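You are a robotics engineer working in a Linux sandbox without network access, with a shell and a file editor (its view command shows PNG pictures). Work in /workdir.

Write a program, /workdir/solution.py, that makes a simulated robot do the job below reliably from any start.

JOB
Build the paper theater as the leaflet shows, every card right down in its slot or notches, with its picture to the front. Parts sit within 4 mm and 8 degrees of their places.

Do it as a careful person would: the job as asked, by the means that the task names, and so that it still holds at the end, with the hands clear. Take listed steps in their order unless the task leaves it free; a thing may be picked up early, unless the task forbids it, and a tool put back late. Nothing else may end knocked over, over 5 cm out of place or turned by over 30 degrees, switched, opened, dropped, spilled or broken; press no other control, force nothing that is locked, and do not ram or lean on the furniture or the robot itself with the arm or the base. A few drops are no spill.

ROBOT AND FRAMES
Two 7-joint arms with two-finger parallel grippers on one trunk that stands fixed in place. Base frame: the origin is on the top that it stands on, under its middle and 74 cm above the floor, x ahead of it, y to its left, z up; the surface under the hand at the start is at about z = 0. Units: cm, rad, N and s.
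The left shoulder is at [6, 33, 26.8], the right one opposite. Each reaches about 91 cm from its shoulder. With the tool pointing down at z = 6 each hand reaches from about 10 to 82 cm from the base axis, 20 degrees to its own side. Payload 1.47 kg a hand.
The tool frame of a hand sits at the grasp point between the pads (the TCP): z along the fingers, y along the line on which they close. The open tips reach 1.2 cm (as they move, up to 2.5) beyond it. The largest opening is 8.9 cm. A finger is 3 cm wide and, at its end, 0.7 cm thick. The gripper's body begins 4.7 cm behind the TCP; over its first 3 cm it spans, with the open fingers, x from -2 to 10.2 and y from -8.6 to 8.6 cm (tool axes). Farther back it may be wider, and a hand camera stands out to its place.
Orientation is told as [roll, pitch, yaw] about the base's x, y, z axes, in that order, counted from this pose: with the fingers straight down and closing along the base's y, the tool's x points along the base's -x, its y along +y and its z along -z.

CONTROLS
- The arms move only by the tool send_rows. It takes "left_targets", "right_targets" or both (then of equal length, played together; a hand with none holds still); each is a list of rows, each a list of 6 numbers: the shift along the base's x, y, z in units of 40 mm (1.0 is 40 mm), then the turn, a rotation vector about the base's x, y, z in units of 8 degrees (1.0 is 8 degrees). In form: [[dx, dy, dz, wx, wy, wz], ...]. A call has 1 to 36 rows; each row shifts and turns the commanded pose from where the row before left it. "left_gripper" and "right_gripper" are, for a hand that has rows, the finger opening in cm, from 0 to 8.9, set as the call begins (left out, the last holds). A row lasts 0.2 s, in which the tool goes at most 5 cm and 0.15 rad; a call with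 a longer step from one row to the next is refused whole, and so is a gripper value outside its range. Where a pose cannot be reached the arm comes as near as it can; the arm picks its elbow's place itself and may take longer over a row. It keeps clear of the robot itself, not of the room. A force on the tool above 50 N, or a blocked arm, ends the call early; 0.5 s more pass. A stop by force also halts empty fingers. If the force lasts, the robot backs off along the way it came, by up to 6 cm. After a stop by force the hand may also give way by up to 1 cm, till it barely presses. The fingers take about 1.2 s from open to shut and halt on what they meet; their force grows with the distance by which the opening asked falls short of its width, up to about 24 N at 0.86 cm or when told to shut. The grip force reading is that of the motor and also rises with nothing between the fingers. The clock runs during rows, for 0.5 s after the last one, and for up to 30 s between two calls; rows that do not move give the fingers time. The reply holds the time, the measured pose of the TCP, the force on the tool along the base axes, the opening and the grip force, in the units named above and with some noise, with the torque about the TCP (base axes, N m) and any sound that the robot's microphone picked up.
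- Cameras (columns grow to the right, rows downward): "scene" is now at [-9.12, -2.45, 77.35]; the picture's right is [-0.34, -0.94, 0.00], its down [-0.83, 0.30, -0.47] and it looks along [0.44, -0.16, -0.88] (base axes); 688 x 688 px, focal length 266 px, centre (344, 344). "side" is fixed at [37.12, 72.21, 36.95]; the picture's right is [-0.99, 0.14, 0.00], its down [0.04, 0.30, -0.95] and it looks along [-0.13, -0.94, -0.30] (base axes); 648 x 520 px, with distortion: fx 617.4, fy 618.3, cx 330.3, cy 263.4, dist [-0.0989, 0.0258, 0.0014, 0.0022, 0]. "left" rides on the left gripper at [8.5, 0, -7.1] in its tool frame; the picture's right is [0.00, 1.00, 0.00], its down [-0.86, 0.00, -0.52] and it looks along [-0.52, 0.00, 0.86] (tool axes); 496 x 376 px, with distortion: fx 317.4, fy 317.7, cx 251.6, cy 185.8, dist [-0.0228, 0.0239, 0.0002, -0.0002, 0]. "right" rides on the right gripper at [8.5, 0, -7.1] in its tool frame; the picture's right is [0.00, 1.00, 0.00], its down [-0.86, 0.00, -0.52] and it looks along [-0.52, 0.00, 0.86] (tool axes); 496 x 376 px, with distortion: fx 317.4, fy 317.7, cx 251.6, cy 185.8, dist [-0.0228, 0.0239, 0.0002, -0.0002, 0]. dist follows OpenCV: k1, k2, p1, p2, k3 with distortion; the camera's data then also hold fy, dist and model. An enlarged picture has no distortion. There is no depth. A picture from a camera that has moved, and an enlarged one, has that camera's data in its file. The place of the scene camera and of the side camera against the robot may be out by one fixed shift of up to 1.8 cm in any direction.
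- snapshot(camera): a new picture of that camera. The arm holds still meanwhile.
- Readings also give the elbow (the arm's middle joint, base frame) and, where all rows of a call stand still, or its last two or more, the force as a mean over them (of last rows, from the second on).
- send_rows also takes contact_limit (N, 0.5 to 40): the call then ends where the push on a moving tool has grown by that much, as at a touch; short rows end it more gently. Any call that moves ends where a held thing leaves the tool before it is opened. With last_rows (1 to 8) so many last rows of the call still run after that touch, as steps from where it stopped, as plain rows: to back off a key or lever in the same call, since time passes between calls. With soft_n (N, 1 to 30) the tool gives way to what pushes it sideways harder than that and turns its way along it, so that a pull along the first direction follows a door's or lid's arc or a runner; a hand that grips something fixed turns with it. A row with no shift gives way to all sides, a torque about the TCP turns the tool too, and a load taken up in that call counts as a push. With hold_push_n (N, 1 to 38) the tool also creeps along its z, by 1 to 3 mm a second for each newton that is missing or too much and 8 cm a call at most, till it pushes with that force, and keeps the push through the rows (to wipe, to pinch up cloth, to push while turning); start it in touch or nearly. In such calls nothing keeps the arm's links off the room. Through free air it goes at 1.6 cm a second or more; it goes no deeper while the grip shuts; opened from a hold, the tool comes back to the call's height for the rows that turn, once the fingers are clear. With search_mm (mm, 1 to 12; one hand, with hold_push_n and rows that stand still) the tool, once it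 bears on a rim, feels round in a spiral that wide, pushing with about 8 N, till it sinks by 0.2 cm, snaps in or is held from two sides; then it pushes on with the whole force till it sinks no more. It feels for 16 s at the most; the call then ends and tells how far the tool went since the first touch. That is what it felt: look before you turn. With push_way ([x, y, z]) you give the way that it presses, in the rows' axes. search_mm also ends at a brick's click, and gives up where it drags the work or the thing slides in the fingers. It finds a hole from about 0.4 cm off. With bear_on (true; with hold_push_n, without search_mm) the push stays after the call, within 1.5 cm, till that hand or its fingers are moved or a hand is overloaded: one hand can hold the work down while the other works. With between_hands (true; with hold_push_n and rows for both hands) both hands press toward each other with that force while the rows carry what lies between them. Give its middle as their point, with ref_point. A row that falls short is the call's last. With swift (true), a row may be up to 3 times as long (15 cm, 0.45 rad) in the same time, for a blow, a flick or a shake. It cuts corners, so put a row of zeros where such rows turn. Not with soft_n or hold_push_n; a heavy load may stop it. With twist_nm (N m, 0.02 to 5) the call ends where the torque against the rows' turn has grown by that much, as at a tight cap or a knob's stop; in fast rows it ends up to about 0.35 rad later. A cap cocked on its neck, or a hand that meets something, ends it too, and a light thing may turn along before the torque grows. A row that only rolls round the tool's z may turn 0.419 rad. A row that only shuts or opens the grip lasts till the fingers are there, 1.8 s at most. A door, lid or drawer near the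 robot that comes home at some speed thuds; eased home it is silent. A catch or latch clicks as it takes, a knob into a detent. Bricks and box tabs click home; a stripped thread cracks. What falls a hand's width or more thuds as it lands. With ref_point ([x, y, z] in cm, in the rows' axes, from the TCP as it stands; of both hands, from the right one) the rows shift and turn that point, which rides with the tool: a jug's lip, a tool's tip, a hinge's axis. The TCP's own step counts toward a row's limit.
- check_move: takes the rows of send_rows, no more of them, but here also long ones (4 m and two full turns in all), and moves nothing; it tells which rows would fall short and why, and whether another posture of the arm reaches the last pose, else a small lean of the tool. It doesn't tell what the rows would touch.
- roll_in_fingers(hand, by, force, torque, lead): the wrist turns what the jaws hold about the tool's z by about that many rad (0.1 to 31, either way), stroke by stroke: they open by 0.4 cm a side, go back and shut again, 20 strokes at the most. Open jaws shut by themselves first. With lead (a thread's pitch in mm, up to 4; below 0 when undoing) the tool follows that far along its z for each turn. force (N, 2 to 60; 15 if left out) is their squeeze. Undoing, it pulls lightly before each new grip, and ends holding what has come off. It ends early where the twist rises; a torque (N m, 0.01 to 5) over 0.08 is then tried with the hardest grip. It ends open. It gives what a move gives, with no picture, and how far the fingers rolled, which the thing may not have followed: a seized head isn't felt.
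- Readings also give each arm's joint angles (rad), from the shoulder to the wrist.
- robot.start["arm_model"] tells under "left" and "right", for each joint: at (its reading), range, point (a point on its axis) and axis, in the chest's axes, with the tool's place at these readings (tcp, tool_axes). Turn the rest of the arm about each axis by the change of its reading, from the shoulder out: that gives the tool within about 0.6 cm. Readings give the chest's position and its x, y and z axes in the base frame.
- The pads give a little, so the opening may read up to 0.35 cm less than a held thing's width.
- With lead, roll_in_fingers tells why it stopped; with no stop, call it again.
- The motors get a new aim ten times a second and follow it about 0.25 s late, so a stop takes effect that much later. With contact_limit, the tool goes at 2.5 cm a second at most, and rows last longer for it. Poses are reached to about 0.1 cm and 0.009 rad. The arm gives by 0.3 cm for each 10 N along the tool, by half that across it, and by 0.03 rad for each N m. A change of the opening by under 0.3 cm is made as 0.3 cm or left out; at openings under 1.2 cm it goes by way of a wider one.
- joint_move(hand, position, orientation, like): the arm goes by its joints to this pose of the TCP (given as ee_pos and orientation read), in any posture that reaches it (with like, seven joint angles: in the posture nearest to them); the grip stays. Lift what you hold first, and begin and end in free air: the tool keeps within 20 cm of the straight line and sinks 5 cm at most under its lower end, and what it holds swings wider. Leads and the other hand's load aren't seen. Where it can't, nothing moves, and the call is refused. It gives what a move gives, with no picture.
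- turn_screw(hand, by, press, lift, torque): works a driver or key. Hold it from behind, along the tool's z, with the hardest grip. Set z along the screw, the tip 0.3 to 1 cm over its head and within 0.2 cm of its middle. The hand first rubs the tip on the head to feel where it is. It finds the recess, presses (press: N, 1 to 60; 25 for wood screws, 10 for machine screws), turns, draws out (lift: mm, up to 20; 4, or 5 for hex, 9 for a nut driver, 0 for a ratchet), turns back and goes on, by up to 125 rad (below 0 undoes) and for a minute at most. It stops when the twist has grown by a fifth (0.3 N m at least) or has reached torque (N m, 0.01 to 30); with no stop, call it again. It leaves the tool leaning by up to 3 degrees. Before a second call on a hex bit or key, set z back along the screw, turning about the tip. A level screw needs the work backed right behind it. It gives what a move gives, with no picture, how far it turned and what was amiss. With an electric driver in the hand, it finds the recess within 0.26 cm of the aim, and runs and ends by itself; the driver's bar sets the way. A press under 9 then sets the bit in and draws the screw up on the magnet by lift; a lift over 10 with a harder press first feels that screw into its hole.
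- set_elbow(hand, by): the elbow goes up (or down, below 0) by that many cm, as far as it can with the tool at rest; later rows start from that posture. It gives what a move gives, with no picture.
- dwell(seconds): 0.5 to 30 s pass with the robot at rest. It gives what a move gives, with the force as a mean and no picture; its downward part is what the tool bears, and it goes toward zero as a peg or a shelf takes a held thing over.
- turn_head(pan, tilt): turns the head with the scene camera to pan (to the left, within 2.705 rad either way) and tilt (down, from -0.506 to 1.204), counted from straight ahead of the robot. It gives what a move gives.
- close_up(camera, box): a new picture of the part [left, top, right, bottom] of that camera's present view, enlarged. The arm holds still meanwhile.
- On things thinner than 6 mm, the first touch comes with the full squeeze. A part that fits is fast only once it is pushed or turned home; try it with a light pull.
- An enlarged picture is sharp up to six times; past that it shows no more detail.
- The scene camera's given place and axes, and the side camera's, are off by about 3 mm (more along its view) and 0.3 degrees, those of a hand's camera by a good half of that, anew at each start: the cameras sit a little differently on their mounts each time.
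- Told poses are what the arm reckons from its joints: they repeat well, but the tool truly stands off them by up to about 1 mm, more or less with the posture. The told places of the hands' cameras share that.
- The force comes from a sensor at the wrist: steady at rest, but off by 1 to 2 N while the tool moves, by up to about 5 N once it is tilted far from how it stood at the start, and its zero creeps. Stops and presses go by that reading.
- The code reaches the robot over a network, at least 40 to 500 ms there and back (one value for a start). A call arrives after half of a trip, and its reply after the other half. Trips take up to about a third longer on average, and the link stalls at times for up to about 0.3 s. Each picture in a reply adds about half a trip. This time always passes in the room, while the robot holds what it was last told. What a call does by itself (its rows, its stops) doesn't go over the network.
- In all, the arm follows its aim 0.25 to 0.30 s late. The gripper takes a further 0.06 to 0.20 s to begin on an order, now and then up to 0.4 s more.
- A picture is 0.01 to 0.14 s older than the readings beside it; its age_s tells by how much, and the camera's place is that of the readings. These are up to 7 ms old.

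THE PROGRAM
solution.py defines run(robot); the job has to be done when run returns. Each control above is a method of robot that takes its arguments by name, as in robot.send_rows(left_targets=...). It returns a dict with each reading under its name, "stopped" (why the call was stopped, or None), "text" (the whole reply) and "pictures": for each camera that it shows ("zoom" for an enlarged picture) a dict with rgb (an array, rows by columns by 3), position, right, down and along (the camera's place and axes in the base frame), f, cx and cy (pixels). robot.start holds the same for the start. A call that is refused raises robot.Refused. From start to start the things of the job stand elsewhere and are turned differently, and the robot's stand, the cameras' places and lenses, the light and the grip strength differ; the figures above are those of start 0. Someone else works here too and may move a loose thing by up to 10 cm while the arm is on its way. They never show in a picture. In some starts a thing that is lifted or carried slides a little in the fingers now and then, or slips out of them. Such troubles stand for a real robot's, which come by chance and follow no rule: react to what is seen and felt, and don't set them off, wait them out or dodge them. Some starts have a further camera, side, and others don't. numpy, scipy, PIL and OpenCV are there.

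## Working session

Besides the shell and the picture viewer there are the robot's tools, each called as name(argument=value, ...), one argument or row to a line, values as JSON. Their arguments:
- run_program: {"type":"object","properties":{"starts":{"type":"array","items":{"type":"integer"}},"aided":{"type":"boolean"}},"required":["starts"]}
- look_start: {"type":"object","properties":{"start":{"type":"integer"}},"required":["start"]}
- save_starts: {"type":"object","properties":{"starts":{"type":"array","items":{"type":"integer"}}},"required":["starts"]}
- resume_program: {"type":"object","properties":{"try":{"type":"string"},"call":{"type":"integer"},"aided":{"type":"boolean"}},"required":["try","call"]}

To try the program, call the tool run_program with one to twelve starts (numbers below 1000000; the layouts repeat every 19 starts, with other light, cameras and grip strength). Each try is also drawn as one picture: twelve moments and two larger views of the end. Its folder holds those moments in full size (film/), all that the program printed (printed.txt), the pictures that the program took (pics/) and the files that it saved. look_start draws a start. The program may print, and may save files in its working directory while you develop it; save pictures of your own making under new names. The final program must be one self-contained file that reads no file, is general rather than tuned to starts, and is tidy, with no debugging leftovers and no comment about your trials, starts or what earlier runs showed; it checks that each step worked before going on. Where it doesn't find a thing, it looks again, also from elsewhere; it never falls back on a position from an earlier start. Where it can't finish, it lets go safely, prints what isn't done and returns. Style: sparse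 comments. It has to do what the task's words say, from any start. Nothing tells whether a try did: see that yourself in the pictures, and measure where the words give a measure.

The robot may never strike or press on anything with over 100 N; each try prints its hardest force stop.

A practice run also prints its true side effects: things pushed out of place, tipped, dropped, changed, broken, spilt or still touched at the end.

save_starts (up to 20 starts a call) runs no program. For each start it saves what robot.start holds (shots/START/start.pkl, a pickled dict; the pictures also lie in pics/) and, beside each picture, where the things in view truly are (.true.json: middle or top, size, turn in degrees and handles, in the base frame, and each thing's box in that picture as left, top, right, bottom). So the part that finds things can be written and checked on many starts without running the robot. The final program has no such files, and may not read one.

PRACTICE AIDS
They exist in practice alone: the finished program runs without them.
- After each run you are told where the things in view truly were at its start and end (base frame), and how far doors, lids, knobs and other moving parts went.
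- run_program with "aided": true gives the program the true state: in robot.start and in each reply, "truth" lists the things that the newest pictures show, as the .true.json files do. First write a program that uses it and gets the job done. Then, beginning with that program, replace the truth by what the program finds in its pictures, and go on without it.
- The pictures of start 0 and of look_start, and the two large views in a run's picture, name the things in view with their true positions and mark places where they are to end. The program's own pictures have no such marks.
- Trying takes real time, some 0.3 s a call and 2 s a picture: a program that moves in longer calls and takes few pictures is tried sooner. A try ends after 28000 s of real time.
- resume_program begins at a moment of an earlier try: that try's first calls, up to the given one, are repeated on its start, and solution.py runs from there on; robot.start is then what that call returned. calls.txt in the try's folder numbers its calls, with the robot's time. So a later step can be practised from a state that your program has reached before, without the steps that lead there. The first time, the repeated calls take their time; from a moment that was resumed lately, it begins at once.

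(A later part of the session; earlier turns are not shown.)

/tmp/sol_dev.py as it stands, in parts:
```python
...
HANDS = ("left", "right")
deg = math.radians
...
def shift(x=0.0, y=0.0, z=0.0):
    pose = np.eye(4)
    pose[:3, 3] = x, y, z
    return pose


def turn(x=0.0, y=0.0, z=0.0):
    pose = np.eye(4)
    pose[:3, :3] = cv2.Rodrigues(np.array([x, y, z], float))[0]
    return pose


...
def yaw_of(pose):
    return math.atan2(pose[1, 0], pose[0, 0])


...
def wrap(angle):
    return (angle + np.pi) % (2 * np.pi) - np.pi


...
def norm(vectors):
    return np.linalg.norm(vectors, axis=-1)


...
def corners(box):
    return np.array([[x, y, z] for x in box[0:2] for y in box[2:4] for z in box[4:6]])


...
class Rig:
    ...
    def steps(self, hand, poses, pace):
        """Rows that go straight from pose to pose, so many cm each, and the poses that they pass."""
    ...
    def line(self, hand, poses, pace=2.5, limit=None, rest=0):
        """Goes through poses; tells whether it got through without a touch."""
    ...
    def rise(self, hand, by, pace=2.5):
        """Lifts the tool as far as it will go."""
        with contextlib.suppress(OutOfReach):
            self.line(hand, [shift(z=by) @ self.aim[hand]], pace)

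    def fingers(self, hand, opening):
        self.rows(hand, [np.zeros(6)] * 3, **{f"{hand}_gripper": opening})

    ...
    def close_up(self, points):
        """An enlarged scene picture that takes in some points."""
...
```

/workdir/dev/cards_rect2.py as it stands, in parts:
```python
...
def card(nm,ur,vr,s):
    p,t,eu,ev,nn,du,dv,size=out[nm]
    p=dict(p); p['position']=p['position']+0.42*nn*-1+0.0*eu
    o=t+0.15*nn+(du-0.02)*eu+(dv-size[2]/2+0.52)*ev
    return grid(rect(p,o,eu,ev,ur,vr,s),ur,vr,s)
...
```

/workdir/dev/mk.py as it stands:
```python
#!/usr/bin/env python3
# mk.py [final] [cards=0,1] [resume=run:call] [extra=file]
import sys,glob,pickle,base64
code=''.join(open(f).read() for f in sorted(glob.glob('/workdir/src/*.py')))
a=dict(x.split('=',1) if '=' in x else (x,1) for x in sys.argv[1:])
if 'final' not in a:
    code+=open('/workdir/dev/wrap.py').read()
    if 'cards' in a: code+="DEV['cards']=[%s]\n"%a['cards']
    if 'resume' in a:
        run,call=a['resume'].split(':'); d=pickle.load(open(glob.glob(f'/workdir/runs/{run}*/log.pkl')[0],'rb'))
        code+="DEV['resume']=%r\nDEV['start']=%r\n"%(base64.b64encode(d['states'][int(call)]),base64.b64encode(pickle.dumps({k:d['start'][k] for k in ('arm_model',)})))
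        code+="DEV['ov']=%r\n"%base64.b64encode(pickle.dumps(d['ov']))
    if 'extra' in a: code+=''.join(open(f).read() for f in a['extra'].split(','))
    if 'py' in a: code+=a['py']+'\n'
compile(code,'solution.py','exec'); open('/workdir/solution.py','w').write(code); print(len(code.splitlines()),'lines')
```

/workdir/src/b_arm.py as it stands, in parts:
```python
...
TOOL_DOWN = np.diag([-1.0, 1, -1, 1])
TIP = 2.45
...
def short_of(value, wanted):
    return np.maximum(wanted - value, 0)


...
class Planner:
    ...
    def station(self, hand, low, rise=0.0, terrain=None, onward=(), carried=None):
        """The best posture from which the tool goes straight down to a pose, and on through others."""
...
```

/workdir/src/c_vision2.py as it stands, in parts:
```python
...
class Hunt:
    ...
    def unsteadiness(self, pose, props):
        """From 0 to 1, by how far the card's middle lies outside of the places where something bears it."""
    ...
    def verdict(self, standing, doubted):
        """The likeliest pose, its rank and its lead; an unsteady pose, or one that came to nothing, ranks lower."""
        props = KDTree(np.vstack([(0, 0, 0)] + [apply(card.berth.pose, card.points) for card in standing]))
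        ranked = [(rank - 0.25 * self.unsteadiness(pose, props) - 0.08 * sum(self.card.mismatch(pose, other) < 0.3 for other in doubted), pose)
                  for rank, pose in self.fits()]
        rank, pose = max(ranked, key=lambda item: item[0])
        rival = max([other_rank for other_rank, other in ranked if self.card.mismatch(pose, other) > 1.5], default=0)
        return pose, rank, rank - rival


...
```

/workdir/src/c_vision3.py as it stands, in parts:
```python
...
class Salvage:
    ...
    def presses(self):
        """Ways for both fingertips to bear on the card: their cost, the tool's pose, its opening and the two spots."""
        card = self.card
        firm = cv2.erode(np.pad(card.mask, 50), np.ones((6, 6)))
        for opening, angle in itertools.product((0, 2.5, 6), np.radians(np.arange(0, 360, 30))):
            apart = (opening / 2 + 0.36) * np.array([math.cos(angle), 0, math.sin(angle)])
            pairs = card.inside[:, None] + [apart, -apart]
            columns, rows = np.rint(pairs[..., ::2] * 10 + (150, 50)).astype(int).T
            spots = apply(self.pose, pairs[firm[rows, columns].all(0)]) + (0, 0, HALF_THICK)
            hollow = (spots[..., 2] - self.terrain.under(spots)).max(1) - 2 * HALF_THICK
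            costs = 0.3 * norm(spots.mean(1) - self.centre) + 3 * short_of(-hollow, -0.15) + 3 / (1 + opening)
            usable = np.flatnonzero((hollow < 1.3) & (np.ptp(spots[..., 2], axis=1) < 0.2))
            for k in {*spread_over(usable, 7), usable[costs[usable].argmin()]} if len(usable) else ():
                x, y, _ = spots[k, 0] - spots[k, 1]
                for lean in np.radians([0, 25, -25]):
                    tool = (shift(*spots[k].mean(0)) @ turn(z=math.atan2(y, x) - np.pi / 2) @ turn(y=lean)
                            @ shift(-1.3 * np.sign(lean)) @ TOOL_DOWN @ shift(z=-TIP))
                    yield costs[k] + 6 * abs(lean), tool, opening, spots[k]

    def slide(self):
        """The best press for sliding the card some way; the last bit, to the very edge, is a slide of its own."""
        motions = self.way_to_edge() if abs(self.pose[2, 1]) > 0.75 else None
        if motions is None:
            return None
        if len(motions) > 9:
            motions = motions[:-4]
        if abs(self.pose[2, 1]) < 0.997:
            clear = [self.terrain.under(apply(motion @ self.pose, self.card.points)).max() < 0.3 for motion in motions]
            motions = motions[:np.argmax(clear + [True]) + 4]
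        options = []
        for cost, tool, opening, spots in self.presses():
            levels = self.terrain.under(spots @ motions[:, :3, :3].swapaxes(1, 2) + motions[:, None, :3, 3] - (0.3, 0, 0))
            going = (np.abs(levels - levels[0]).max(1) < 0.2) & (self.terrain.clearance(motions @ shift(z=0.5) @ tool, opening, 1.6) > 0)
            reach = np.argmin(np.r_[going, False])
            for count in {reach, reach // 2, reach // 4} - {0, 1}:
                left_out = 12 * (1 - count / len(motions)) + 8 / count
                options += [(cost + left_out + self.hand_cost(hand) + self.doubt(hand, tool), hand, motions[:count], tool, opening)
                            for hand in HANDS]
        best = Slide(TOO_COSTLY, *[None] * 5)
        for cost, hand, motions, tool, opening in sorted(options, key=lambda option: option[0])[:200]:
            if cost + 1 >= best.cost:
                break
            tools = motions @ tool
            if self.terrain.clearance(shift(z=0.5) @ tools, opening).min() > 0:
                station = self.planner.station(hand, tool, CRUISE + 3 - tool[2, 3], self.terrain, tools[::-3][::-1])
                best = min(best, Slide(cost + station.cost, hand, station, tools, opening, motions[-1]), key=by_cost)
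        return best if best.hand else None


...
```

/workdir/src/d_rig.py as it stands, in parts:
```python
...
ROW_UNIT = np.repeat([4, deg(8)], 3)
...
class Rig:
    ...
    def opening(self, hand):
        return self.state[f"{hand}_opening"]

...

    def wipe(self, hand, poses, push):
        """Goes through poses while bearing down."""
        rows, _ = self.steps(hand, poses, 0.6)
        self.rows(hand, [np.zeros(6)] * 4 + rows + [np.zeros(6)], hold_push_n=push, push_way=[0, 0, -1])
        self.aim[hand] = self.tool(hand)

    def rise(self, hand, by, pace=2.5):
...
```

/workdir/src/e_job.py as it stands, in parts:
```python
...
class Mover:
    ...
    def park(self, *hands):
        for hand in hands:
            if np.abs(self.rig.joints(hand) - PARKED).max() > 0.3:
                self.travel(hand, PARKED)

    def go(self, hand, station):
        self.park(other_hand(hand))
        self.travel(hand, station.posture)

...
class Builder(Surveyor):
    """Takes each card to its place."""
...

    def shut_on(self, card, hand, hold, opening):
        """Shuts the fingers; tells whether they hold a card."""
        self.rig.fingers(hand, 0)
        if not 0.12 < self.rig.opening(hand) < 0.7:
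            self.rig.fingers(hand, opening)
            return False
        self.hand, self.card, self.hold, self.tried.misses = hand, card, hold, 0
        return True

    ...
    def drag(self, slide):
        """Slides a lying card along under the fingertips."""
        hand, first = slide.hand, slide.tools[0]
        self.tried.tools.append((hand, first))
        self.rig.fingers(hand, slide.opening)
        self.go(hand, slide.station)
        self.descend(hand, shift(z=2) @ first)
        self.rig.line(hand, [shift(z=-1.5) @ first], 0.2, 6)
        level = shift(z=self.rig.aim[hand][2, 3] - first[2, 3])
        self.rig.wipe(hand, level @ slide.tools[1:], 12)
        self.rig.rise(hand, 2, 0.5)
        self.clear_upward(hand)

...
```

```bash
cd /workdir && ls runs | tail -2; grep -v 'line ' runs/027*/log.txt | cut -c1-260
```

```text
026_start6
027_start6
   STOP #13 send_rows stopped in row 3 (right hand): the held thing left the tool; the commanded pose is now the measured one
o2.5 p F0.4 pace 0.6 ly 0.0 way [3.  5.2 0. ] rot 0 got [1.6 2.8 0. ] ratio 0.54 turn 0 [([1.6, -3.7, 14.7], np.float64(-0.04)), ([-1.2, -1.3, 11.4], np.float64(-0.08)), ([-0.8, -0.2, 12.1], np.float64(-0.08)), ([-2.0, -3.1, 13.9], np.float64(-0.03))]
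   SHORT #22 row 2 (row 2: joint 4 at its end (1 is at the shoulder); short by 0.4 cm and 0.0 rad)
o2.5 p F0.4 pace 0.6 ly 0.0 way [ 1.6 -5.8  0. ] rot 0 got [ 1.6 -4.1  0. ] ratio 0.73 turn 0 [([0.0, -0.4, 10.6], np.float64(-0.08)), ([-1.4, 3.9, 9.3], np.float64(-0.02)), ([-1.0, 5.2, 11.3], np.float64(-0.03)), ([1.4, 2.0, 11.4], np.float64(-0.03))]
o2.5 p F0.25 pace 0.6 ly 0.0 way [0.4 6.  0. ] rot 0 got [-0.3  4.3  0. ] ratio 0.71 turn 0 [([0.1, -0.9, 7.1], np.float64(-0.03)), ([0.0, -2.7, 7.3], np.float64(-0.04)), ([-0.3, -2.6, 7.8], np.float64(-0.03)), ([0.3, -2.5, 7.3], np.float64(-0.03))]
   SHORT #42 row 3 (row 3: joint 4 at its end (1 is at the shoulder); short by 0.8 cm and 0.0 rad)
o2.5 p F0.55 pace 0.6 ly 0.0 way [ 0.6 -6.   0. ] rot 0 got [ 1.2 -3.9  0. ] ratio 0.67 turn 1 [([-0.1, -1.4, 15.9], np.float64(-0.05)), ([0.0, 5.5, 13.0], np.float64(-0.03)), ([-1.7, 2.0, 14.0], np.float64(-0.1)), ([-0.8, 6.0, 15.1], np.float64(-0.05))]
   STOP #50 send_rows stopped in row 4 (right hand): the force on the tool passed its limit at 50 N (the readings are from after the stop); the commanded pose is now the measured one
o2.5 p F0.4 pace 0.6 ly 0.4 way [-0.3  6.   0. ] rot 0 got [-0.4  2.8  0. ] ratio 0.47 turn -1 [([2.1, -3.9, 15.9], np.float64(-0.06)), ([-0.8, -0.1, 4.2], np.float64(0.0)), ([0.5, -1.1, 3.6], np.float64(0.01)), ([-0.1, 0.0, 1.0], np.float64(0.04))]
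o2.5 p F0.4 pace 0.6 ly 0.4 way [ 0. -6.  0.] rot 0 got [ 0.3 -4.6  0. ] ratio 0.77 turn 1 [([2.3, -3.7, 15.1], np.float64(-0.07)), ([-1.6, 2.5, 8.5], np.float64(-0.06)), ([0.4, 4.4, 10.5], np.float64(-0.05)), ([-0.4, 4.4, 10.2], np.float64(-0.06))]
   SHORT #68 row 5 (row 5: joint 4 at its end (1 is at the shoulder); short by 0.3 cm and 0.0 rad)
Not finished, because the right arm fell short. Not in place: pine tree, cottage, hedgehog, toadstool, fence, stage arch, left rail, right rail, moon hanger, cloud hanger.
TRUTH bad=10: night 0.10 -0.10 0.00 y-0 t0 | hill -0.06 -0.10 0.05 y-0 t0 | BAD pine -12.91 -6.59 -5.15 y-24 t90 | BAD cottage -0.14 19.66 -0.15 y-92 t0 | BAD hedgehog 3.88 -15.96 -0.20 y-89 t0 | BAD toadstool -1.99 31.06 -0.24 y-92 t0 | BAD fence -4.35 -18.07
END t341 calls 71 pics 8 cpu 1
```

```bash
cd /workdir && cat > dev/x_fric2.py <<'E'

def tr(b, name):
    b.rig.close_up(corners((0, 20, -22, 0, 0, 0)))
    t = [t for t in b.rig.state['truth'] if t['name'].startswith(name)][0]; return np.array(t['centre']), deg(t['yaw'])
def build(b):
    h = 'right'; rig = b.rig; b.park(*HANDS); c, yaw = tr(b, 'pine')
    def tool(c, yaw, ly=0):
        up = np.array([-math.sin(yaw), math.cos(yaw), 0]); return shift(*(c - up * 0.3)[:2], 0.3) @ turn(z=yaw + (np.pi if math.sin(yaw) < 0 else 0)) @ turn(y=ly) @ shift(-1.3 * np.sign(ly)) @ TOOL_DOWN @ shift(z=-TIP)
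    b.go(h, b.planner.station(h, tool(c, yaw), 15))
    cases = [(2.5, 'f', 12, 0.6, 0, 0, None)] * 2 + [(2.5, 'f', 12, 0.6, 0, 0, 15)] * 2 + [(2.5, 'p', 0.4, 0.6, 0, 0, None)] * 2 + [(2.5, 'p', 0.4, 0.25, 0, 0, None)] * 2 + [(2.5, 'p', 0.4, 1.5, 0, 0, None)] * 2 + [(0, 'p', 0.4, 0.6, 0, 0, None)] * 2 + [(0, 'f', 12, 0.6, 0, 0, None)] * 2 \
        + [(2.5, 'p', 0.4, 0.6, 0.43, 0, 15)] * 2 + [(2.5, 'f', 12, 0.6, 0.43, 0, 15)] * 2 + [(2.5, 'f', 20, 0.6, 0, 0, None)] * 2 + [(2.5, 'p', 0.4, 0.6, 0, 0.7, None), (2.5, 'f', 12, 0.6, 0, -0.7, None), (0, 'f', 12, 0.6, 0, 0.7, None), (0, 'p', 0.4, 0.6, 0, -0.7, None)]
    for k, (o, mode, F, pace, ly, rot, lim) in enumerate(cases):
      try:
        first = tool(c, yaw, ly); rig.fingers(h, o)
        rig.line(h, [shift(z=8) @ first, shift(z=1.5) @ first], 1.5); rig.line(h, [shift(z=-1.5) @ first], 0.2, 6)
        goal = np.array([10.5, -4 if c[1] < -9 else -14, 0.2]); way = (goal - c) * (1, 1, 0); way *= 6 / norm(way) * (not rot)
        a = rig.aim[h]; fs = []; z0 = rig.tool(h)[2, 3]; p0 = rig.tool(h)[:3, 3]
        if mode == 'p':
            a = shift(z=-F) @ a; rig.line(h, [a], 0.2); fs.append((rig.state[h + '_ft_force'], round(float(rig.tool(h)[2, 3] - z0), 2)))
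        end = shift(*way) @ shift(*a[:3, 3]) @ turn(z=rot) @ shift(*-a[:3, 3]) @ a
        rows, _ = rig.steps(h, [end], pace)
        ok = rig.rows(h, [np.zeros(6)] * 4 * (mode == 'f') + rows, contact_limit=lim, **({} if mode == 'p' else dict(hold_push_n=F, push_way=[0, 0, -1]))); fs.append((rig.state[h + '_ft_force'], round(float(rig.tool(h)[2, 3] - z0), 2)))
        rig.aim[h] = rig.tool(h); went = norm((rig.tool(h)[:3, 3] - p0)[:2])
        rig.rise(h, 2, 0.5); rig.rise(h, 8); rig.line(h, [shift(10, 0, 6) @ rig.aim[h]])
        c2, y2 = tr(b, 'pine'); print('o%.1f %s F%g pace %.1f ly %.1f lim' % (o, mode, F, pace, ly), lim, ok, 'way', np.round(way, 1), 'rot %.0f' % math.degrees(rot), 'went %.1f got' % went, np.round(c2 - c, 1), 'ratio %.2f' % ((c2 - c) @ way / 6 / went), 'turn %.0f' % math.degrees(wrap(y2 - yaw)), fs); c, yaw = c2, y2
      except Trouble as e: print('trouble', e); rig.rise(h, 10); rig.line(h, [shift(10, 0, 6) @ rig.aim[h]]); c, yaw = tr(b, 'pine')
Builder.build = build
E
python3 dev/mk.py resume=026_start6:120 extra=dev/x_fric2.py
```

```text
2467 lines
```

resume_program(
  try="026_start6",
  call=120,
  aided=true,
)

```text
start 6: the program ran to its end; ended at 608 s after 205 calls; force stops 1, the hardest at 75 N; side effects: none; picture: runs/028_start6/film.png
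truly, at the start (base frame, cm): theater base middle [27.4, -11.0, 1.1], turned -1.0 degrees; night sky card middle [37.3, -32.5, 7.5], turned -90.0 degrees; hill card middle [38.4, 13.4, 4.3], turned -93.0 degrees; pine tree card middle [29.9, -37.7, 5.2], turned -90.0 degrees; cottage card middle [31.0, 9.8, 4.4], turned -93.0 degrees; hedgehog card middle [29.8, -28.2, 3.2], turned -90.0 degrees; toadstool card middle [31.5, 18.8, 3.6], turned -93.0 degrees; fence card middle [22.7, -32.5, 2.4], turned -90.0 degrees; stage arch middle [42.3, 13.2, 7.5], turned -93.0 degrees; notched rail middle [27.6, 14.0, 2.2], turned -93.0 degrees; notched rail middle [26.3, -32.5, 2.2], turned -90.0 degrees; moon hanger middle [33.5, -32.5, 4.0], turned -90.0 degrees; cloud hanger middle [34.8, 13.6, 3.3], turned -93.0 degrees; card holder middle [29.9, -32.5, 0.9], turned -90.0 degrees; card holder middle [34.8, 13.6, 0.9], turned -93.0 degrees; leaflet middle [61.9, 2.4, 13.3], turned -81.0 degrees
truly, at the end (base frame, cm): theater base middle [28.7, -10.9, 1.1], turned -5.0 degrees; night sky card middle [29.2, -4.9, 7.7], turned -5.0 degrees; hill card middle [28.9, -7.3, 4.5], turned -4.0 degrees; pine tree card middle [10.5, -8.9, 0.2], turned -32.0 degrees; cottage card middle [31.0, 9.8, 4.4], turned -93.0 degrees; hedgehog card middle [29.8, -28.2, 3.2], turned -90.0 degrees; toadstool card middle [31.5, 18.8, 3.6], turned -93.0 degrees; fence card middle [22.7, -32.6, 2.4], turned -90.0 degrees; stage arch middle [42.3, 13.2, 7.5], turned -93.0 degrees; notched rail middle [27.6, 14.0, 2.2], turned -93.0 degrees; notched rail middle [26.3, -32.5, 2.2], turned -90.0 degrees; moon hanger middle [33.5, -32.5, 4.0], turned -90.0 degrees; cloud hanger middle [34.8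, 13.6, 3.3], turned -93.0 degrees; dauber cap middle [24.3, 52.5, 1.0], turned 90.0 degrees
TRUTH bad=10: night -0.02 0.02 0.00 y0 t0 | hill -0.11 0.00 END t608 calls 205 pics 26 cpu 1
```

```bash
cd /workdir && grep -v 'line ' runs/028*/log.txt | grep -v TRUTH | cut -c1-200
```

```text
o2.5 f F12 pace 0.6 ly 0.0 lim None True way [2.7 5.4 0. ] rot 0 went 5.9 got [1.3 2.9 0. ] ratio 0.54 turn 0 [([-2.6, -3.3, 10.6], -0.06)]
o2.5 f F12 pace 0.6 ly 0.0 lim None True way [2.8 5.3 0. ] rot 0 went 5.9 got [2.  4.5 0. ] ratio 0.83 turn 0 [([-2.3, -3.5, 11.0], -0.05)]
o2.5 f F12 pace 0.6 ly 0.0 lim 15 False way [ 1.  -5.9  0. ] rot 0 went 0.0 got [0. 0. 0.] ratio 0.00 turn 0 [([0.3, 0.1, 1.8], -0.01)]
o2.5 f F12 pace 0.6 ly 0.0 lim 15 False way [ 1.  -5.9  0. ] rot 0 went 0.1 got [0.  0.1 0. ] ratio -1.62 turn 0 [([0.3, -0.2, 3.1], 0.0)]
o2.5 p F0.4 pace 0.6 ly 0.0 lim None True way [ 1.  -5.9  0. ] rot 0 went 5.7 got [ 1.3 -5.3  0. ] ratio 0.96 turn 0 [([0.9, -3.6, 13.1], -0.04), ([-0.4, 4.5, 10.4], -0.06)]
o2.5 p F0.4 pace 0.6 ly 0.0 lim None True way [0.1 6.  0. ] rot 0 went 6.0 got [-0.6  4.3  0. ] ratio 0.71 turn 1 [([-0.3, -1.4, 12.9], -0.03), ([1.2, -2.5, 12.2], -0.05)]
o2.5 p F0.4 pace 0.2 ly 0.0 lim None True way [ 0.6 -6.   0. ] rot 0 went 5.7 got [ 0.8 -5.4  0. ] ratio 0.96 turn 0 [([1.0, -3.6, 13.4], -0.04), ([-0.2, 3.4, 9.9], -0.04)]
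o2.5 p F0.4 pace 0.2 ly 0.0 lim None True way [-0.1  6.   0. ] rot 0 went 5.8 got [-0.5  4.9  0. ] ratio 0.85 turn 0 [([-0.3, -1.6, 13.2], -0.07), ([-0.8, -5.2, 12.7], -0.08)]
o2.5 p F0.4 pace 1.5 ly 0.0 lim None True way [ 0.4 -6.   0. ] rot 0 went 5.6 got [ 0.7 -4.7  0. ] ratio 0.84 turn 0 [([0.9, -3.7, 13.6], -0.04), ([-0.1, 4.1, 10.9], -0.04)]
o2.5 p F0.4 pace 1.5 ly 0.0 lim None True way [-0.2  6.   0. ] rot 0 went 6.2 got [-0.6  4.6  0. ] ratio 0.74 turn 0 [([0.6, -4.2, 14.2], -0.05), ([0.7, -1.5, 11.1], -0.11)]
o0.0 p F0.4 pace 0.6 ly 0.0 lim None True way [ 0.3 -6.   0. ] rot 0 went 5.6 got [ 0.3 -5.8  0. ] ratio 1.03 turn 0 [([0.7, -4.5, 14.0], -0.03), ([0.4, 4.5, 10.6], -0.03)]
o0.0 p F0.4 pace 0.6 ly 0.0 lim None True way [0. 6. 0.] rot 0 went 5.9 got [0. 6. 0.] ratio 1.01 turn 0 [([0.1, -5.2, 15.6], -0.04), ([0.3, -5.6, 13.4], -0.02)]
o0.0 f F12 pace 0.6 ly 0.0 lim None True way [ 0. -6.  0.] rot 0 went 5.5 got [ 0.1 -5.4  0. ] ratio 0.99 turn 1 [([0.6, 5.1, 12.6], -0.04)]
o0.0 f F12 pace 0.6 ly 0.0 lim None True way [-0.1  6.   0. ] rot 0 went 6.0 got [-0.1  5.9  0. ] ratio 0.98 turn 0 [([-0.1, -4.6, 13.1], 0.0)]
trouble the right arm fell short
trouble the right arm fell short
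trouble the right arm fell short
trouble the right arm fell short
   SHORT #153 row 15 (row 15: the arm would meet the robot's body; short by 0.1 cm and 0.0 rad)
   STOP #154 send_rows stopped in row 4 (right hand): the held thing left the tool; the commanded pose is now the measured one
o2.5 f F20 pace 0.6 ly 0.0 lim None True way [ 0. -6.  0.] rot 0 went 4.8 got [ 0.2 -4.8  0. ] ratio 1.00 turn 0 [([-0.1, 5.9, 22.3], -0.07)]
   STOP #161 send_rows stopped in row 12 (right hand): the force on the tool passed its limit at 75 N (the readings are from after the stop); the commanded pose is now the measured one
o2.5 f F20 pace 0.6 ly 0.0 lim None False way [-0.2  6.   0. ] rot 0 went 3.3 got [-0.3  2.4  0. ] ratio 0.73 turn 0 [([0.1, -0.4, 2.1], 0.01)]
o2.5 p F0.4 pace 0.6 ly 0.0 lim None True way [0. 0. 0.] rot 40 went 0.2 got [0.1 0.3 0. ] ratio 0.00 turn 26 [([-0.8, -2.1, 11.7], -0.05), ([-1.4, 0.0, 10.3], -0.02)]
o2.5 f F12 pace 0.6 ly 0.0 lim None True way [ 0. -0.  0.] rot -40 went 0.2 got [0.1 0.2 0. ] ratio 0.00 turn -27 [([0.8, -0.8, 13.0], -0.01)]
o0.0 f F12 pace 0.6 ly 0.0 lim None True way [-0. -0.  0.] rot 40 went 0.2 got [0.1 0.  0. ] ratio 0.00 turn 1 [([-2.4, 0.3, 12.8], -0.03)]
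o0.0 p F0.4 pace 0.6 ly 0.0 lim None True way [-0. -0.  0.] rot -40 went 0.3 got [-0.2 -0.2  0. ] ratio 0.00 turn -8 [([-1.5, -4.5, 13.7], -0.03), ([1.8, 1.0, 10.0], 0.0)]
END t608 calls 205 pics 26 cpu 1
```

```bash
cd /workdir && cat dev/ed.py && cp -r src bak/src_v6 && python3 - <<'E'
import sys; sys.path.insert(0,'dev')
def sub(f,a,b):
    p='src/'+f; s=open(p).read(); assert s.count(a)==1,(f,a,s.count(a)); open(p,'w').write(s.replace(a,b))
sub('d_rig.py','''    def wipe(self, hand, poses, push):
        """Goes through poses while bearing down."""
        rows, _ = self.steps(hand, poses, 0.6)
        self.rows(hand, [np.zeros(6)] * 4 + rows + [np.zeros(6)], hold_push_n=push, push_way=[0, 0, -1])
        self.aim[hand] = self.tool(hand)
''','''    def wipe(self, hand, poses, deeper):
        """From a touch, goes through poses while the arm's own give bears down."""
        self.rows(hand, [np.r_[0, 0, -deeper / 2, 0, 0, 0] / ROW_UNIT] * 2)
        self.rows(hand, self.steps(hand, poses, 0.5)[0], contact_limit=15)
        self.aim[hand] = self.tool(hand)
''')
sub('e_job.py','''        self.rig.line(hand, [shift(z=-1.5) @ first], 0.2, 6)
        level = shift(z=self.rig.aim[hand][2, 3] - first[2, 3])
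        self.rig.wipe(hand, level @ slide.tools[1:], 12)
''','''        if not self.rig.line(hand, [shift(z=-1.5) @ first], 0.2, 6):
            level = shift(z=self.rig.aim[hand][2, 3] - first[2, 3])
            self.rig.wipe(hand, level @ slide.tools[1:], 0.4)
''')
sub('e_job.py','''    def shut_on(self, card, hand, hold, opening):
        """Shuts the fingers; tells whether they hold a card."""
        self.rig.fingers(hand, 0)
        if not 0.12 < self.rig.opening(hand) < 0.7:
''','''    def shut_on(self, card, hand, hold, opening):
        """Shuts the fingers; tells whether they hold a card, which may still be askew between them."""
        self.rig.fingers(hand, 0)
        if not 0.12 < self.rig.opening(hand) < max(0.7, opening - 0.8):
''')
sub('c_vision3.py','''            costs = 0.3 * norm(spots.mean(1) - self.centre) + 3 * short_of(-hollow, -0.15) + 3 / (1 + opening)
''','''            costs = 0.3 * norm(spots.mean(1) - self.centre) + 3 * short_of(-hollow, -0.15)
''')
sub('c_vision3.py','''            for count in {reach, reach // 2, reach // 4} - {0, 1}:
                left_out = 12 * (1 - count / len(motions)) + 8 / count
''','''            for count in {reach, reach // 2, reach // 4} - {0, 1}:
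                # Shut fingers slide a card best, but only spread ones turn it.
                turning = max(abs(yaw_of(motion)) for motion in motions[:count])
                left_out = 12 * (1 - count / len(motions)) + 8 / count + (3 + 3 / (1 + opening) if opening else 24 * turning)
''')
sub('c_vision2.py','rank - 0.25 * self.unsteadiness(pose, props)','rank - 0.2 * self.unsteadiness(pose, props)')
E
python3 dev/mk.py
```

```text
def sub(path, old, new, n=1):
    path='/workdir/src/'+path if not path.startswith('/') else path
    s=open(path).read(); assert s.count(old)==n,(path,old,s.count(old)); open(path,'w').write(s.replace(old,new))
def between(path, a, b, new):
    path='/workdir/src/'+path if not path.startswith('/') else path
    s=open(path).read(); i=s.index(a); j=s.index(b,i+1) if b else len(s); open(path,'w').write(s[:i]+new+s[j:])
2439 lines
```

run_program(
  starts=[0,3,4,5,8,45],
  aided=true,
)

```text
start 0: the program ran to its end; ended at 2173 s after 917 calls; force stops 0; side effects: none; picture: runs/029_start0/film.png
truly, at the start (base frame, cm): theater base middle [36.8, -12.0, 1.1], turned -136.0 degrees; night sky card middle [31.7, -38.8, 7.5], turned -77.0 degrees; hill card middle [42.5, 14.6, 4.3], turned -110.0 degrees; pine tree card middle [25.6, -45.6, 5.2], turned -77.0 degrees; cottage card middle [34.4, 13.4, 4.4], turned -110.0 degrees; hedgehog card middle [23.5, -36.3, 3.2], turned -77.0 degrees; toadstool card middle [37.5, 21.8, 3.6], turned -110.0 degrees; fence card middle [17.4, -42.1, 2.4], turned -77.0 degrees; stage arch middle [46.2, 13.3, 7.5], turned -110.0 degrees; notched rail middle [32.4, 18.4, 2.2], turned -110.0 degrees; notched rail middle [20.9, -41.3, 2.2], turned -77.0 degrees; moon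 hanger middle [28.0, -39.7, 4.0], turned -77.0 degrees; cloud hanger middle [39.2, 15.9, 3.3], turned -110.0 degrees; card holder middle [39.2, 15.9, 0.9], turned -110.0 degrees; leaflet middle [63.5, -13.0, 13.3], turned -89.0 degrees; mini mister middle [38.3, 33.5, 4.1], turned -90.0 degrees
truly, at the end (base frame, cm): theater base middle [36.8, -12.0, 1.1], turned -136.0 degrees; night sky card middle [41.0, -16.2, 7.7], turned -136.0 degrees; hill card middle [39.3, -14.5, 4.5], turned -136.0 degrees; pine tree card middle [40.9, -9.6, 5.3], turned -135.0 degrees; cottage card middle [35.2, -15.2, 4.6], turned -136.0 degrees; hedgehog card middle [36.8, -10.2, 3.4], turned -136.0 degrees; toadstool card middle [31.9, -15.0, 3.8], turned -136.0 degrees; fence card middle [34.3, -9.4, 2.6], turned -136.0 degrees; stage arch middle [32.6, -7.7, 7.7], turned -136.0 degrees; notched rail middle [42.5, -6.3, 14.2], turned 135.0 degrees; notched rail middle [31.1, -17.6, 14.2], turned -45.0 degrees; moon hanger middle [38.5, -13.7, 12.8], turned -135.0 degrees; cloud hanger middle [10.4, 16.7, 0.2], turned 60.0 degrees
Not finished, because the theater base was not found. Not in TRUTH bad=1: night -0.10 -0.06 0.00 y0 t0 | hill -0.06 -0.07 END t2172 calls 917 pics 221 cpu 189

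start 3: the program ran to its end; ended at 1558 s after 805 calls; force stops 0; side effects: none; picture: runs/029_start3/film.png
truly, at the start (base frame, cm): theater base middle [30.8, 5.9, 1.1], turned 95.0 degrees; night sky card middle [40.0, -25.0, 7.5], turned -96.0 degrees; hill card middle [29.3, 30.1, 4.3], turned -108.0 degrees; pine tree card middle [32.0, -29.3, 5.2], turned -96.0 degrees; cottage card middle [21.2, 28.5, 4.4], turned -108.0 degrees; hedgehog card middle [33.1, -19.9, 3.2], turned -96.0 degrees; toadstool card middle [23.9, 37.1, 3.6], turned -108.0 degrees; fence card middle [25.4, -23.4, 2.4], turned -96.0 degrees; stage arch middle [32.9, 28.9, 7.5], turned -108.0 degrees; notched rail middle [19.0, 33.4, 2.2], turned -108.0 degrees; notched rail middle [29.0, -23.8, 2.2], turned -96.0 degrees; moon hanger middle [36.1, -24.6, 4.0], turned -96.0 degrees; cloud hanger middle [25.8, 31.2, 3.3], turned -108.0 degrees; leaflet middle [53.7, 12.1, 13.3], turned -93.0 degrees; mini mister middle [38.3, 48.5, 4.1], turned -90.0 degrees; black dauber middle [45.3, 48.5, 3.9], turned -105.0 degrees
truly, at the end (base frame, cm): theater base middle [30.8, 5.8, 1.1], turned 95.0 degrees; night sky card middle [24.8, 5.3, 7.7], turned 95.0 degrees; hill card middle [27.2, 5.4, 4.5], turned 95.0 degrees; pine tree card middle [30.0, 1.1, 5.3], turned 96.0 degrees; cottage card middle [29.3, 9.1, 4.6], turned 95.0 degrees; hedgehog card middle [32.1, 4.5, 3.4], turned 95.0 degrees; toadstool card middle [31.5, 11.5, 3.8], turned 95.0 degrees; fence card middle [34.4, 6.1, 2.6], turned 95.0 degrees; stage arch middle [36.8, 6.4, 7.7], turned 95.0 degrees; notched rail middle [31.5, -2.1, 14.2], turned -175.0 degrees; notched rail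 middle [30.0, 13.8, 14.2], turned 5.0 degrees; moon hanger middle [28.4, 5.6, 12.8], turned 96.0 degrees; cloud hanger middle [35.9, 42.2, 5.9], turned 49.0 degrees; heart page middle [13.8, -70.3, 1.5], turned -88.0 degrees; flower page middle [22.8, -70.3, 1.5], turned -92.0 degrees; page rest middle [13.8, -70.3, 0.6], turned -90.0 degrees
Not finished, because the theater base was not found. Not in TRUTH bad=1: night 0.06 0.02 0.00 y-0 t0 | hill -0.06 0.02 0 END t1558 calls 805 pics 175 cpu 66

start 4: the program ran to its end; ended at 1112 s after 507 calls; force stops 0; side effects: none; picture: runs/029_start4/film.png
truly, at the start (base frame, cm): theater base middle [14.4, 0.3, 1.1], turned 89.0 degrees; night sky card middle [33.4, -24.6, 7.5], turned -79.0 degrees; hill card middle [31.1, 26.6, 4.3], turned -104.0 degrees; pine tree card middle [27.1, -31.1, 5.2], turned -79.0 degrees; cottage card middle [23.1, 24.6, 4.4], turned -104.0 degrees; hedgehog card middle [25.3, -21.7, 3.2], turned -79.0 degrees; toadstool card middle [25.4, 33.3, 3.6], turned -104.0 degrees; fence card middle [19.1, -27.3, 2.4], turned -79.0 degrees; stage arch middle [34.8, 25.7, 7.5], turned -104.0 degrees; notched rail middle [20.6, 29.3, 2.2], turned -104.0 degrees; notched rail middle [22.6, -26.6, 2.2], turned -79.0 degrees; moon hanger middle [29.7, -25.3, 4.0], turned -79.0 degrees; cloud hanger middle [27.6, 27.5, 3.3], turned -104.0 degrees; black dauber middle [35.3, 48.5, 3.9], turned -105.0 degrees; pink dauber middle [35.3, 55.5, 3.9], turned -65.0 degrees; mini mister middle [28.3, 48.5, 4.1], turned -90.0 degrees
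truly, at the end (base frame, cm): theater base middle [14.4, 0.6, 1.1], turned 90.0 degrees; night sky card middle [8.4, 0.6, 7.7], turned 90.0 degrees; hill card middle [10.8, 0.6, 4.5], turned 90.0 degrees; pine tree card middle [13.2, -4.0, 5.3], turned 90.0 degrees; cottage card middle [13.2, 4.0, 4.6], turned 90.0 degrees; hedgehog card middle [15.6, -0.7, 3.4], turned 90.0 degrees; toadstool card middle [15.6, 6.1, 3.8], turned 90.0 degrees; fence card middle [18.0, 0.5, 2.6], turned 90.0 degrees; stage arch middle [20.4, 0.6, 7.7], turned 90.0 degrees; notched rail middle [14.4, -7.4, 14.2], turned -180.0 degrees; notched rail middle [14.4, 8.6, 14.2], turned 180.0 degrees; moon hanger middle [12.0, 0.6, 12.8], turned 90.0 degrees; cloud hanger middle [16.8, 0.5, 13.5], turned 90.0 degrees; spray top middle [21.3, 62.5, 1.7], turned 90.0 degrees; spritz bottle middle [28.3, 55.5, 4.0], turned -90.0 degrees; dome brush middle [28.3, 62.5, 2.8], turned -90.0 degrees
TRUTH bad=0: night -0.01 -0.00 0.00 y0 t0 | hill -0.01 -0.00 END t1112 calls 507 pics 112 cpu 61

start 5: the program ran to its end; ended at 1927 s after 878 calls; force stops 0; side effects: none; picture: runs/029_start5/film.png
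truly, at the start (base frame, cm): theater base middle [37.6, -0.9, 1.1], turned 150.0 degrees; night sky card middle [35.6, -30.6, 7.5], turned -103.0 degrees; hill card middle [36.0, 27.6, 4.3], turned -88.0 degrees; pine tree card middle [27.2, -34.0, 5.2], turned -103.0 degrees; cottage card middle [29.0, 23.4, 4.4], turned -88.0 degrees; hedgehog card middle [29.3, -24.7, 3.2], turned -103.0 degrees; toadstool card middle [28.7, 32.3, 3.6], turned -88.0 degrees; fence card middle [21.3, -27.3, 2.4], turned -103.0 degrees; stage arch middle [39.9, 27.7, 7.5], turned -88.0 degrees; notched rail middle [25.3, 27.2, 2.2], turned -88.0 degrees; notched rail middle [24.8, -28.1, 2.2], turned -103.0 degrees; moon hanger middle [31.8, -29.7, 4.0], turned -103.0 degrees; cloud hanger middle [32.4, 27.5, 3.3], turned -88.0 degrees; black dauber middle [45.3, 43.5, 3.9], turned -105.0 degrees; pink dauber middle [45.3, 50.5, 3.9], turned -65.0 degrees; mini mister middle [38.3, 43.5, 4.1], turned -90.0 degrees
truly, at the end (base frame, cm): theater base middle [37.5, -1.2, 1.1], turned 150.0 degrees; night sky card middle [34.6, -6.4, 7.7], turned 150.0 degrees; hill card middle [35.7, -4.3, 4.5], turned 150.0 degrees; pine tree card middle [40.9, -4.5, 5.3], turned 150.0 degrees; cottage card middle [34.0, -0.5, 4.6], turned 150.0 degrees; hedgehog card middle [39.3, -0.9, 3.4], turned 150.0 degrees; toadstool card middle [33.3, 2.6, 3.8], turned 150.0 degrees; fence card middle [39.4, 1.9, 2.6], turned 150.0 degrees; stage arch middle [40.6, 4.0, 7.7], turned 150.0 degrees; notched rail middle [44.5, -5.2, 14.2], turned -120.0 degrees; notched rail middle [30.6, 2.8, 14.2], turned 60.0 degrees; moon hanger middle [36.4, -3.3, 12.8], turned 150.0 degrees; cloud hanger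 middle [10.7, 16.6, 0.2], turned 60.0 degrees; dauber cap middle [24.3, 57.5, 1.0], turned 90.0 degrees; dauber cap middle [24.3, 50.5, 1.0], turned 90.0 degrees; heart page middle [13.8, -75.3, 1.5], turned -88.0 degrees
Not finished, because the theater base was not found. Not in TRUTH bad=1: night -0.09 -0.05 0.00 y0 t0 | hill 0.01 -0.02 END t1926 calls 878 pics 211 cpu 106

start 8: the program ran to its end; ended at 1447 s after 740 calls; force stops 0; side effects: none; picture: runs/029_start8/film.png
truly, at the start (base frame, cm): theater base middle [23.9, -5.4, 1.1], turned 24.0 degrees; night sky card middle [45.3, -32.2, 7.5], turned -66.0 degrees; hill card middle [26.8, 20.4, 4.3], turned -106.0 degrees; pine tree card middle [40.5, -40.0, 5.2], turned -66.0 degrees; cottage card middle [18.8, 18.5, 4.4], turned -106.0 degrees; hedgehog card middle [36.7, -31.3, 3.2], turned -66.0 degrees; toadstool card middle [21.3, 27.2, 3.6], turned -106.0 degrees; fence card middle [31.9, -38.2, 2.4], turned -66.0 degrees; stage arch middle [30.5, 19.3, 7.5], turned -106.0 degrees; notched rail middle [16.4, 23.3, 2.2], turned -106.0 degrees; notched rail middle [35.2, -36.7, 2.2], turned -66.0 degrees; moon hanger middle [41.7, -33.8, 4.0], turned -66.0 degrees; cloud hanger middle [23.4, 21.4, 3.3], turned -106.0 degrees; leaflet middle [62.5, 5.8, 13.3], turned -96.0 degrees; mini mister middle [38.3, 38.5, 4.1], turned -90.0 degrees; black dauber middle [45.3, 38.5, 3.9], turned -105.0 degrees
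truly, at the end (base frame, cm): theater base middle [24.0, -5.4, 1.1], turned 24.0 degrees; night sky card middle [21.6, 0.1, 7.7], turned 24.0 degrees; hill card middle [22.6, -2.1, 4.5], turned 24.0 degrees; pine tree card middle [19.3, -6.2, 5.3], turned 24.0 degrees; cottage card middle [26.6, -3.0, 4.6], turned 24.0 degrees; hedgehog card middle [23.3, -7.1, 3.4], turned 24.0 degrees; toadstool card middle [29.5, -4.3, 3.8], turned 24.0 degrees; fence card middle [25.4, -8.7, 2.6], turned 24.0 degrees; stage arch middle [26.5, -10.9, 7.7], turned 24.0 degrees; notched rail middle [16.7, -8.7, 14.2], turned 114.0 degrees; notched rail middle [31.3, -2.2, 14.2], turned -66.0 degrees; moon hanger middle [23.1, -3.2, 12.8], turned 24.0 degrees; cloud hanger middle [9.7, 60.6, 0.2], turned -92.0 degrees
Not finished, because the theater base was not found. Not in TRUTH bad=1: night 0.04 0.00 0.00 y0 t0 | hill 0.06 -0.02 0. END t1447 calls 740 pics 172 cpu 50

start 45: the program ran to its end; ended at 884 s after 424 calls; force stops 0; side effects: none; picture: runs/029_start45/film.png
truly, at the start (base frame, cm): theater base middle [37.5, 4.9, 1.1], turned 109.0 degrees; night sky card middle [31.7, -21.2, 7.5], turned -68.0 degrees; hill card middle [41.7, 30.9, 4.3], turned -90.0 degrees; pine tree card middle [26.7, -28.8, 5.2], turned -68.0 degrees; cottage card middle [34.5, 26.9, 4.4], turned -90.0 degrees; hedgehog card middle [23.2, -20.0, 3.2], turned -68.0 degrees; toadstool card middle [34.5, 35.9, 3.6], turned -90.0 degrees; fence card middle [18.1, -26.7, 2.4], turned -68.0 degrees; stage arch middle [45.6, 30.9, 7.5], turned -90.0 degrees; notched rail middle [30.9, 30.9, 2.2], turned -90.0 degrees; notched rail middle [21.5, -25.3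, 2.2], turned -68.0 degrees; moon hanger middle [28.1, -22.6, 4.0], turned -68.0 degrees; cloud hanger middle [38.1, 30.9, 3.3], turned -90.0 degrees; mini mister middle [38.3, 48.5, 4.1], turned -90.0 degrees; card holder middle [38.1, 30.9, 0.9], turned -90.0 degrees; leaflet middle [60.1, -5.6, 13.3], turned -92.0 degrees
truly, at the end (base frame, cm): theater base middle [37.5, 4.8, 1.1], turned 109.0 degrees; night sky card middle [31.8, 2.9, 7.7], turned 109.0 degrees; hill card middle [34.1, 3.6, 4.5], turned 109.0 degrees; pine tree card middle [37.9, 0.1, 5.3], turned 109.0 degrees; cottage card middle [35.3, 7.6, 4.6], turned 109.0 degrees; hedgehog card middle [39.0, 4.0, 3.4], turned 109.0 degrees; toadstool card middle [36.8, 10.5, 3.8], turned 109.0 degrees; fence card middle [40.9, 5.9, 2.6], turned 109.0 degrees; stage arch middle [43.2, 6.8, 7.7], turned 109.0 degrees; notched rail middle [40.1, -2.7, 14.2], turned -161.0 degrees; notched rail middle [34.9, 12.5, 14.2], turned 19.0 degrees; moon hanger middle [35.2, 4.1, 12.8], turned 109.0 degrees; cloud hanger middle [39.8, 5.6, 13.5], turned 109.0 degrees; heart page middle [13.8, -70.3, 1.5], turned -88.0 degrees; dauber cap middle [24.3, 62.5, 1.0], turned 90.0 degrees; dauber cap middle [24.3, 55.5, 1.0], turned 90.0 degrees
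TRUTH bad=0: night 0.06 0.01 0.00 y-0 t0 | hill -0.03 0.01 0 END t884 calls 424 pics 96 cpu 53
```

```bash
cd /workdir; for s in 0 3 5 8; do echo "#### $s"; cat runs/029_start$s/log.txt | sed -n '/== moon/,$p' | grep -v 'line ok' | cut -c1-150 | awk '!s[substr($0,index($0,$2)+length($2))]++' | head -32; done
```

```text
#### 0
== moon hanger #581 t1443 right cost 0.8 lean 15 u 0.4
  #584 look (24.32 -40.59 -76.41°) q1.00 n308 reach 0 d(-0.03 -0.07 0.06°)
  #586 look (24.35 -40.63 -76.34°) q0.94 n254 reach 0 d(0.05 0.01 0.07°)
  #593 show q0.83 d [ 0.026 -0.407] 0.06° raw [ 0.03 -0.41]
  #596 look (36.79 -12.05 -135.37°) q1.00 n49 reach 0 d(0.04 -0.04 0.24°)
  #598 look (36.80 -12.02 -135.27°) q1.00 n32 reach 0 d(-0.03 -0.02 0.11°)
  fed -0.03
== cloud hanger #602 t1487 left cost 0.2 lean 0 u -0.0
  #606 look (39.12 15.87 -110.11°) q1.00 n288 reach 0 d(-0.19 -0.04 0.18°)
  #608 look (39.10 15.82 -110.08°) q0.80 n242 reach 0 d(0.05 -0.01 0.03°)
  #615 show q0.95 d [-0.001 -0.052] -0.05° raw [-0.   -0.05]
   ! #618 look: Moved the theater base is not where it was
   ! #628 find: Trouble the theater base was not found
Not finished, because the theater base was not found. Not in place: cloud hanger.
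    #911 line STOP z1.43 err [-0.02  0.49  0.59] [-2. -0. -3.] F [-0.3, 0.7, 0.6] 0.28 4
  #914 laid down [12.045 15.946  0.   ]
TRUTH bad=1: night -0.10 -0.06 0.00 y0 t0 | hill -0.06 -0.07 0.05 y0 t0 | pine -0.02 -0.08 -0.05 y1 t1 | cottage -0.03 -0.01 0.05 y0 t0 | hedgehog -0.
END t2172 calls 917 pics 221 cpu 189
#### 3
== moon hanger #359 t742 right cost 0.0 lean 0 u -0.0
  #362 look (32.60 -24.10 -96.44°) q1.00 n286 reach 0 d(-0.12 0.03 0.12°)
  #364 look (32.58 -24.17 -96.43°) q1.00 n250 reach 0 d(0.08 -0.01 0.01°)
  #371 show q0.92 d [-0.002 -0.017] 0.30° raw [-0.01 -0.02]
  #374 look (30.81 5.80 95.45°) q1.00 n39 reach 0 d(0.00 0.03 0.18°)
  #376 look (30.81 5.84 95.32°) q1.00 n35 reach 0 d(0.04 -0.01 -0.13°)
  fed -0.03
== cloud hanger #380 t785 left cost 1.6 lean -28 u -0.8
  #385 look (25.83 31.32 -107.77°) q1.00 n252 reach 0 d(0.00 -0.01 -0.02°)
  #387 look (25.81 31.31 -107.75°) q1.00 n242 reach 0 d(0.02 -0.01 0.02°)
  #394 show q0.75 d [-0.013 -0.011] -0.24° raw [-0.03 -0.01]
   REFUSED #395 joint_move left [ 1.01  0.06 -0.07  1.92 -0.24  1.59  2.65] it found no way there; nothing moved
   ! #399 look: Moved the theater base is not where it was
   ! #412 find: Trouble the theater base was not found
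   STOP #683 joint_move stopped (left hand): the held thing left the tool; the commanded pose is now the measured one
   SOUND #683 heard thud
   ! #683 find: Trouble the card has slipped out of the fingers
Not finished, because the theater base was not found. Not in place: cloud hanger.
TRUTH bad=1: night 0.06 0.02 0.00 y-0 t0 | hill -0.06 0.02 0.05 y-0 t0 | pine -0.01 0.03 -0.05 y1 t1 | cottage 0.02 -0.01 0.05 y-0 t0 | hedgehog -0.21
END t1558 calls 805 pics 175 cpu 66
#### 5
== moon hanger #474 t1094 right cost 0.3 lean 0 u -0.0
  #477 look (28.25 -28.97 -103.15°) q0.97 n293 reach 0 d(0.07 -0.03 -0.05°)
  #479 look (28.25 -28.99 -103.13°) q0.88 n246 reach 0 d(0.01 0.01 0.01°)
  #486 show q0.92 d [0.002 0.   ] 0.31° raw [0.01 0.03]
  #489 look (37.51 -1.22 149.96°) q1.00 n38 reach 0 d(0.02 0.06 0.21°)
  #491 look (37.51 -1.23 150.07°) q1.00 n35 reach 0 d(-0.00 0.00 0.11°)
    #492 line STOP z9.68 err [-0.   -0.09  0.68] [ 0. -2.  4.] F [-1.0, 0.6, 0.7] 0.28 8
  fed 0.38
  press with right yaw 0 cost 0.0
  #498 look (37.56 -1.26 150.00°) q1.00 n39 reach 0 d(-0.06 0.00 -0.07°)
    #500 line STOP z18.73 err [ 0.01 -0.1  -0.58] [ 1. -0. -4.] F [0.0, 0.4, 0.2] 0.0 4
== cloud hanger #501 t1152 left cost 0.2 lean 0 u -0.0
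  #506 look (32.48 27.42 -87.69°) q0.90 n284 reach 0 d(0.05 -0.04 -0.00°)
  #508 look (32.51 27.42 -87.72°) q0.82 n246 reach 0 d(-0.01 0.04 -0.02°)
  #515 show q0.95 d [-0.009 -0.   ] 0.01° raw [-0.02  0.02]
  #518 look (37.97 -0.49 149.96°) q1.00 n12 reach 1.5 d(0.03 -0.87 -0.04°)
   ! #520 look: Moved the theater base is not where it was
   ! #533 find: Trouble the theater base was not found
Not finished, because the theater base was not found. Not in place: cloud hanger.
    #872 line STOP z1.48 err [0.04 0.48 0.62] [-1.  3.  3.] F [0.6, 0.3, 0.8] 0.28 4
  #875 laid down [12.102 15.993  0.   ]
TRUTH bad=1: night -0.09 -0.05 0.00 y0 t0 | hill 0.01 -0.02 0.05 y0 t0 | pine 0.01 -0.04 -0.05 y0 t1 | cottage -0.02 -0.06 0.05 y0 t0 | hedgehog -0.21
END t1926 calls 878 pics 211 cpu 106
#### 8
== moon hanger #336 t696 right cost 0.0 lean 0 u -0.0
  #339 look (38.47 -35.23 -66.31°) q1.00 n288 reach 0 d(-0.10 0.03 0.06°)
  #341 look (38.48 -35.30 -66.32°) q0.88 n250 reach 0 d(0.07 -0.02 -0.01°)
  #348 show q0.98 d [-0.018 -0.508] 0.50° raw [-0.02 -0.51]
  #351 look (24.01 -5.42 23.87°) q1.00 n39 reach 0 d(0.03 0.01 0.01°)
  #353 look (24.06 -5.42 23.98°) q1.00 n35 reach 0 d(0.05 -0.01 0.12°)
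  fed -0.02
== cloud hanger #357 t738 left cost 1.6 lean 15 u 0.4
  #362 look (23.29 21.37 -106.32°) q1.00 n305 reach 0 d(-0.03 -0.04 -0.10°)
  #364 look (23.26 21.31 -106.38°) q1.00 n247 reach 0 d(0.06 -0.01 -0.06°)
  #371 show q0.86 d [-0.027  0.   ] -0.30° raw [-0.07  0.01]
   ! #374 look: Moved the theater base is not where it was
   ! #386 find: Trouble the theater base was not found
   STOP #511 joint_move stopped (left hand): the held thing left the tool; the commanded pose is now the measured one
   SOUND #511 heard thud
    #511 swing posture off [-1.177  0.049 -0.008 -0.13  -0.005  0.08   0.817]
   ! #517 find: Trouble the card has slipped out of the fingers
Not finished, because the theater base was not found. Not in place: cloud hanger.
TRUTH bad=1: night 0.04 0.00 0.00 y0 t0 | hill 0.06 -0.02 0.05 y0 t0 | pine -0.02 -0.02 -0.05 y0 t1 | cottage -0.05 -0.06 0.05 y0 t0 | hedgehog -0.13 
END t1447 calls 740 pics 172 cpu 50
```

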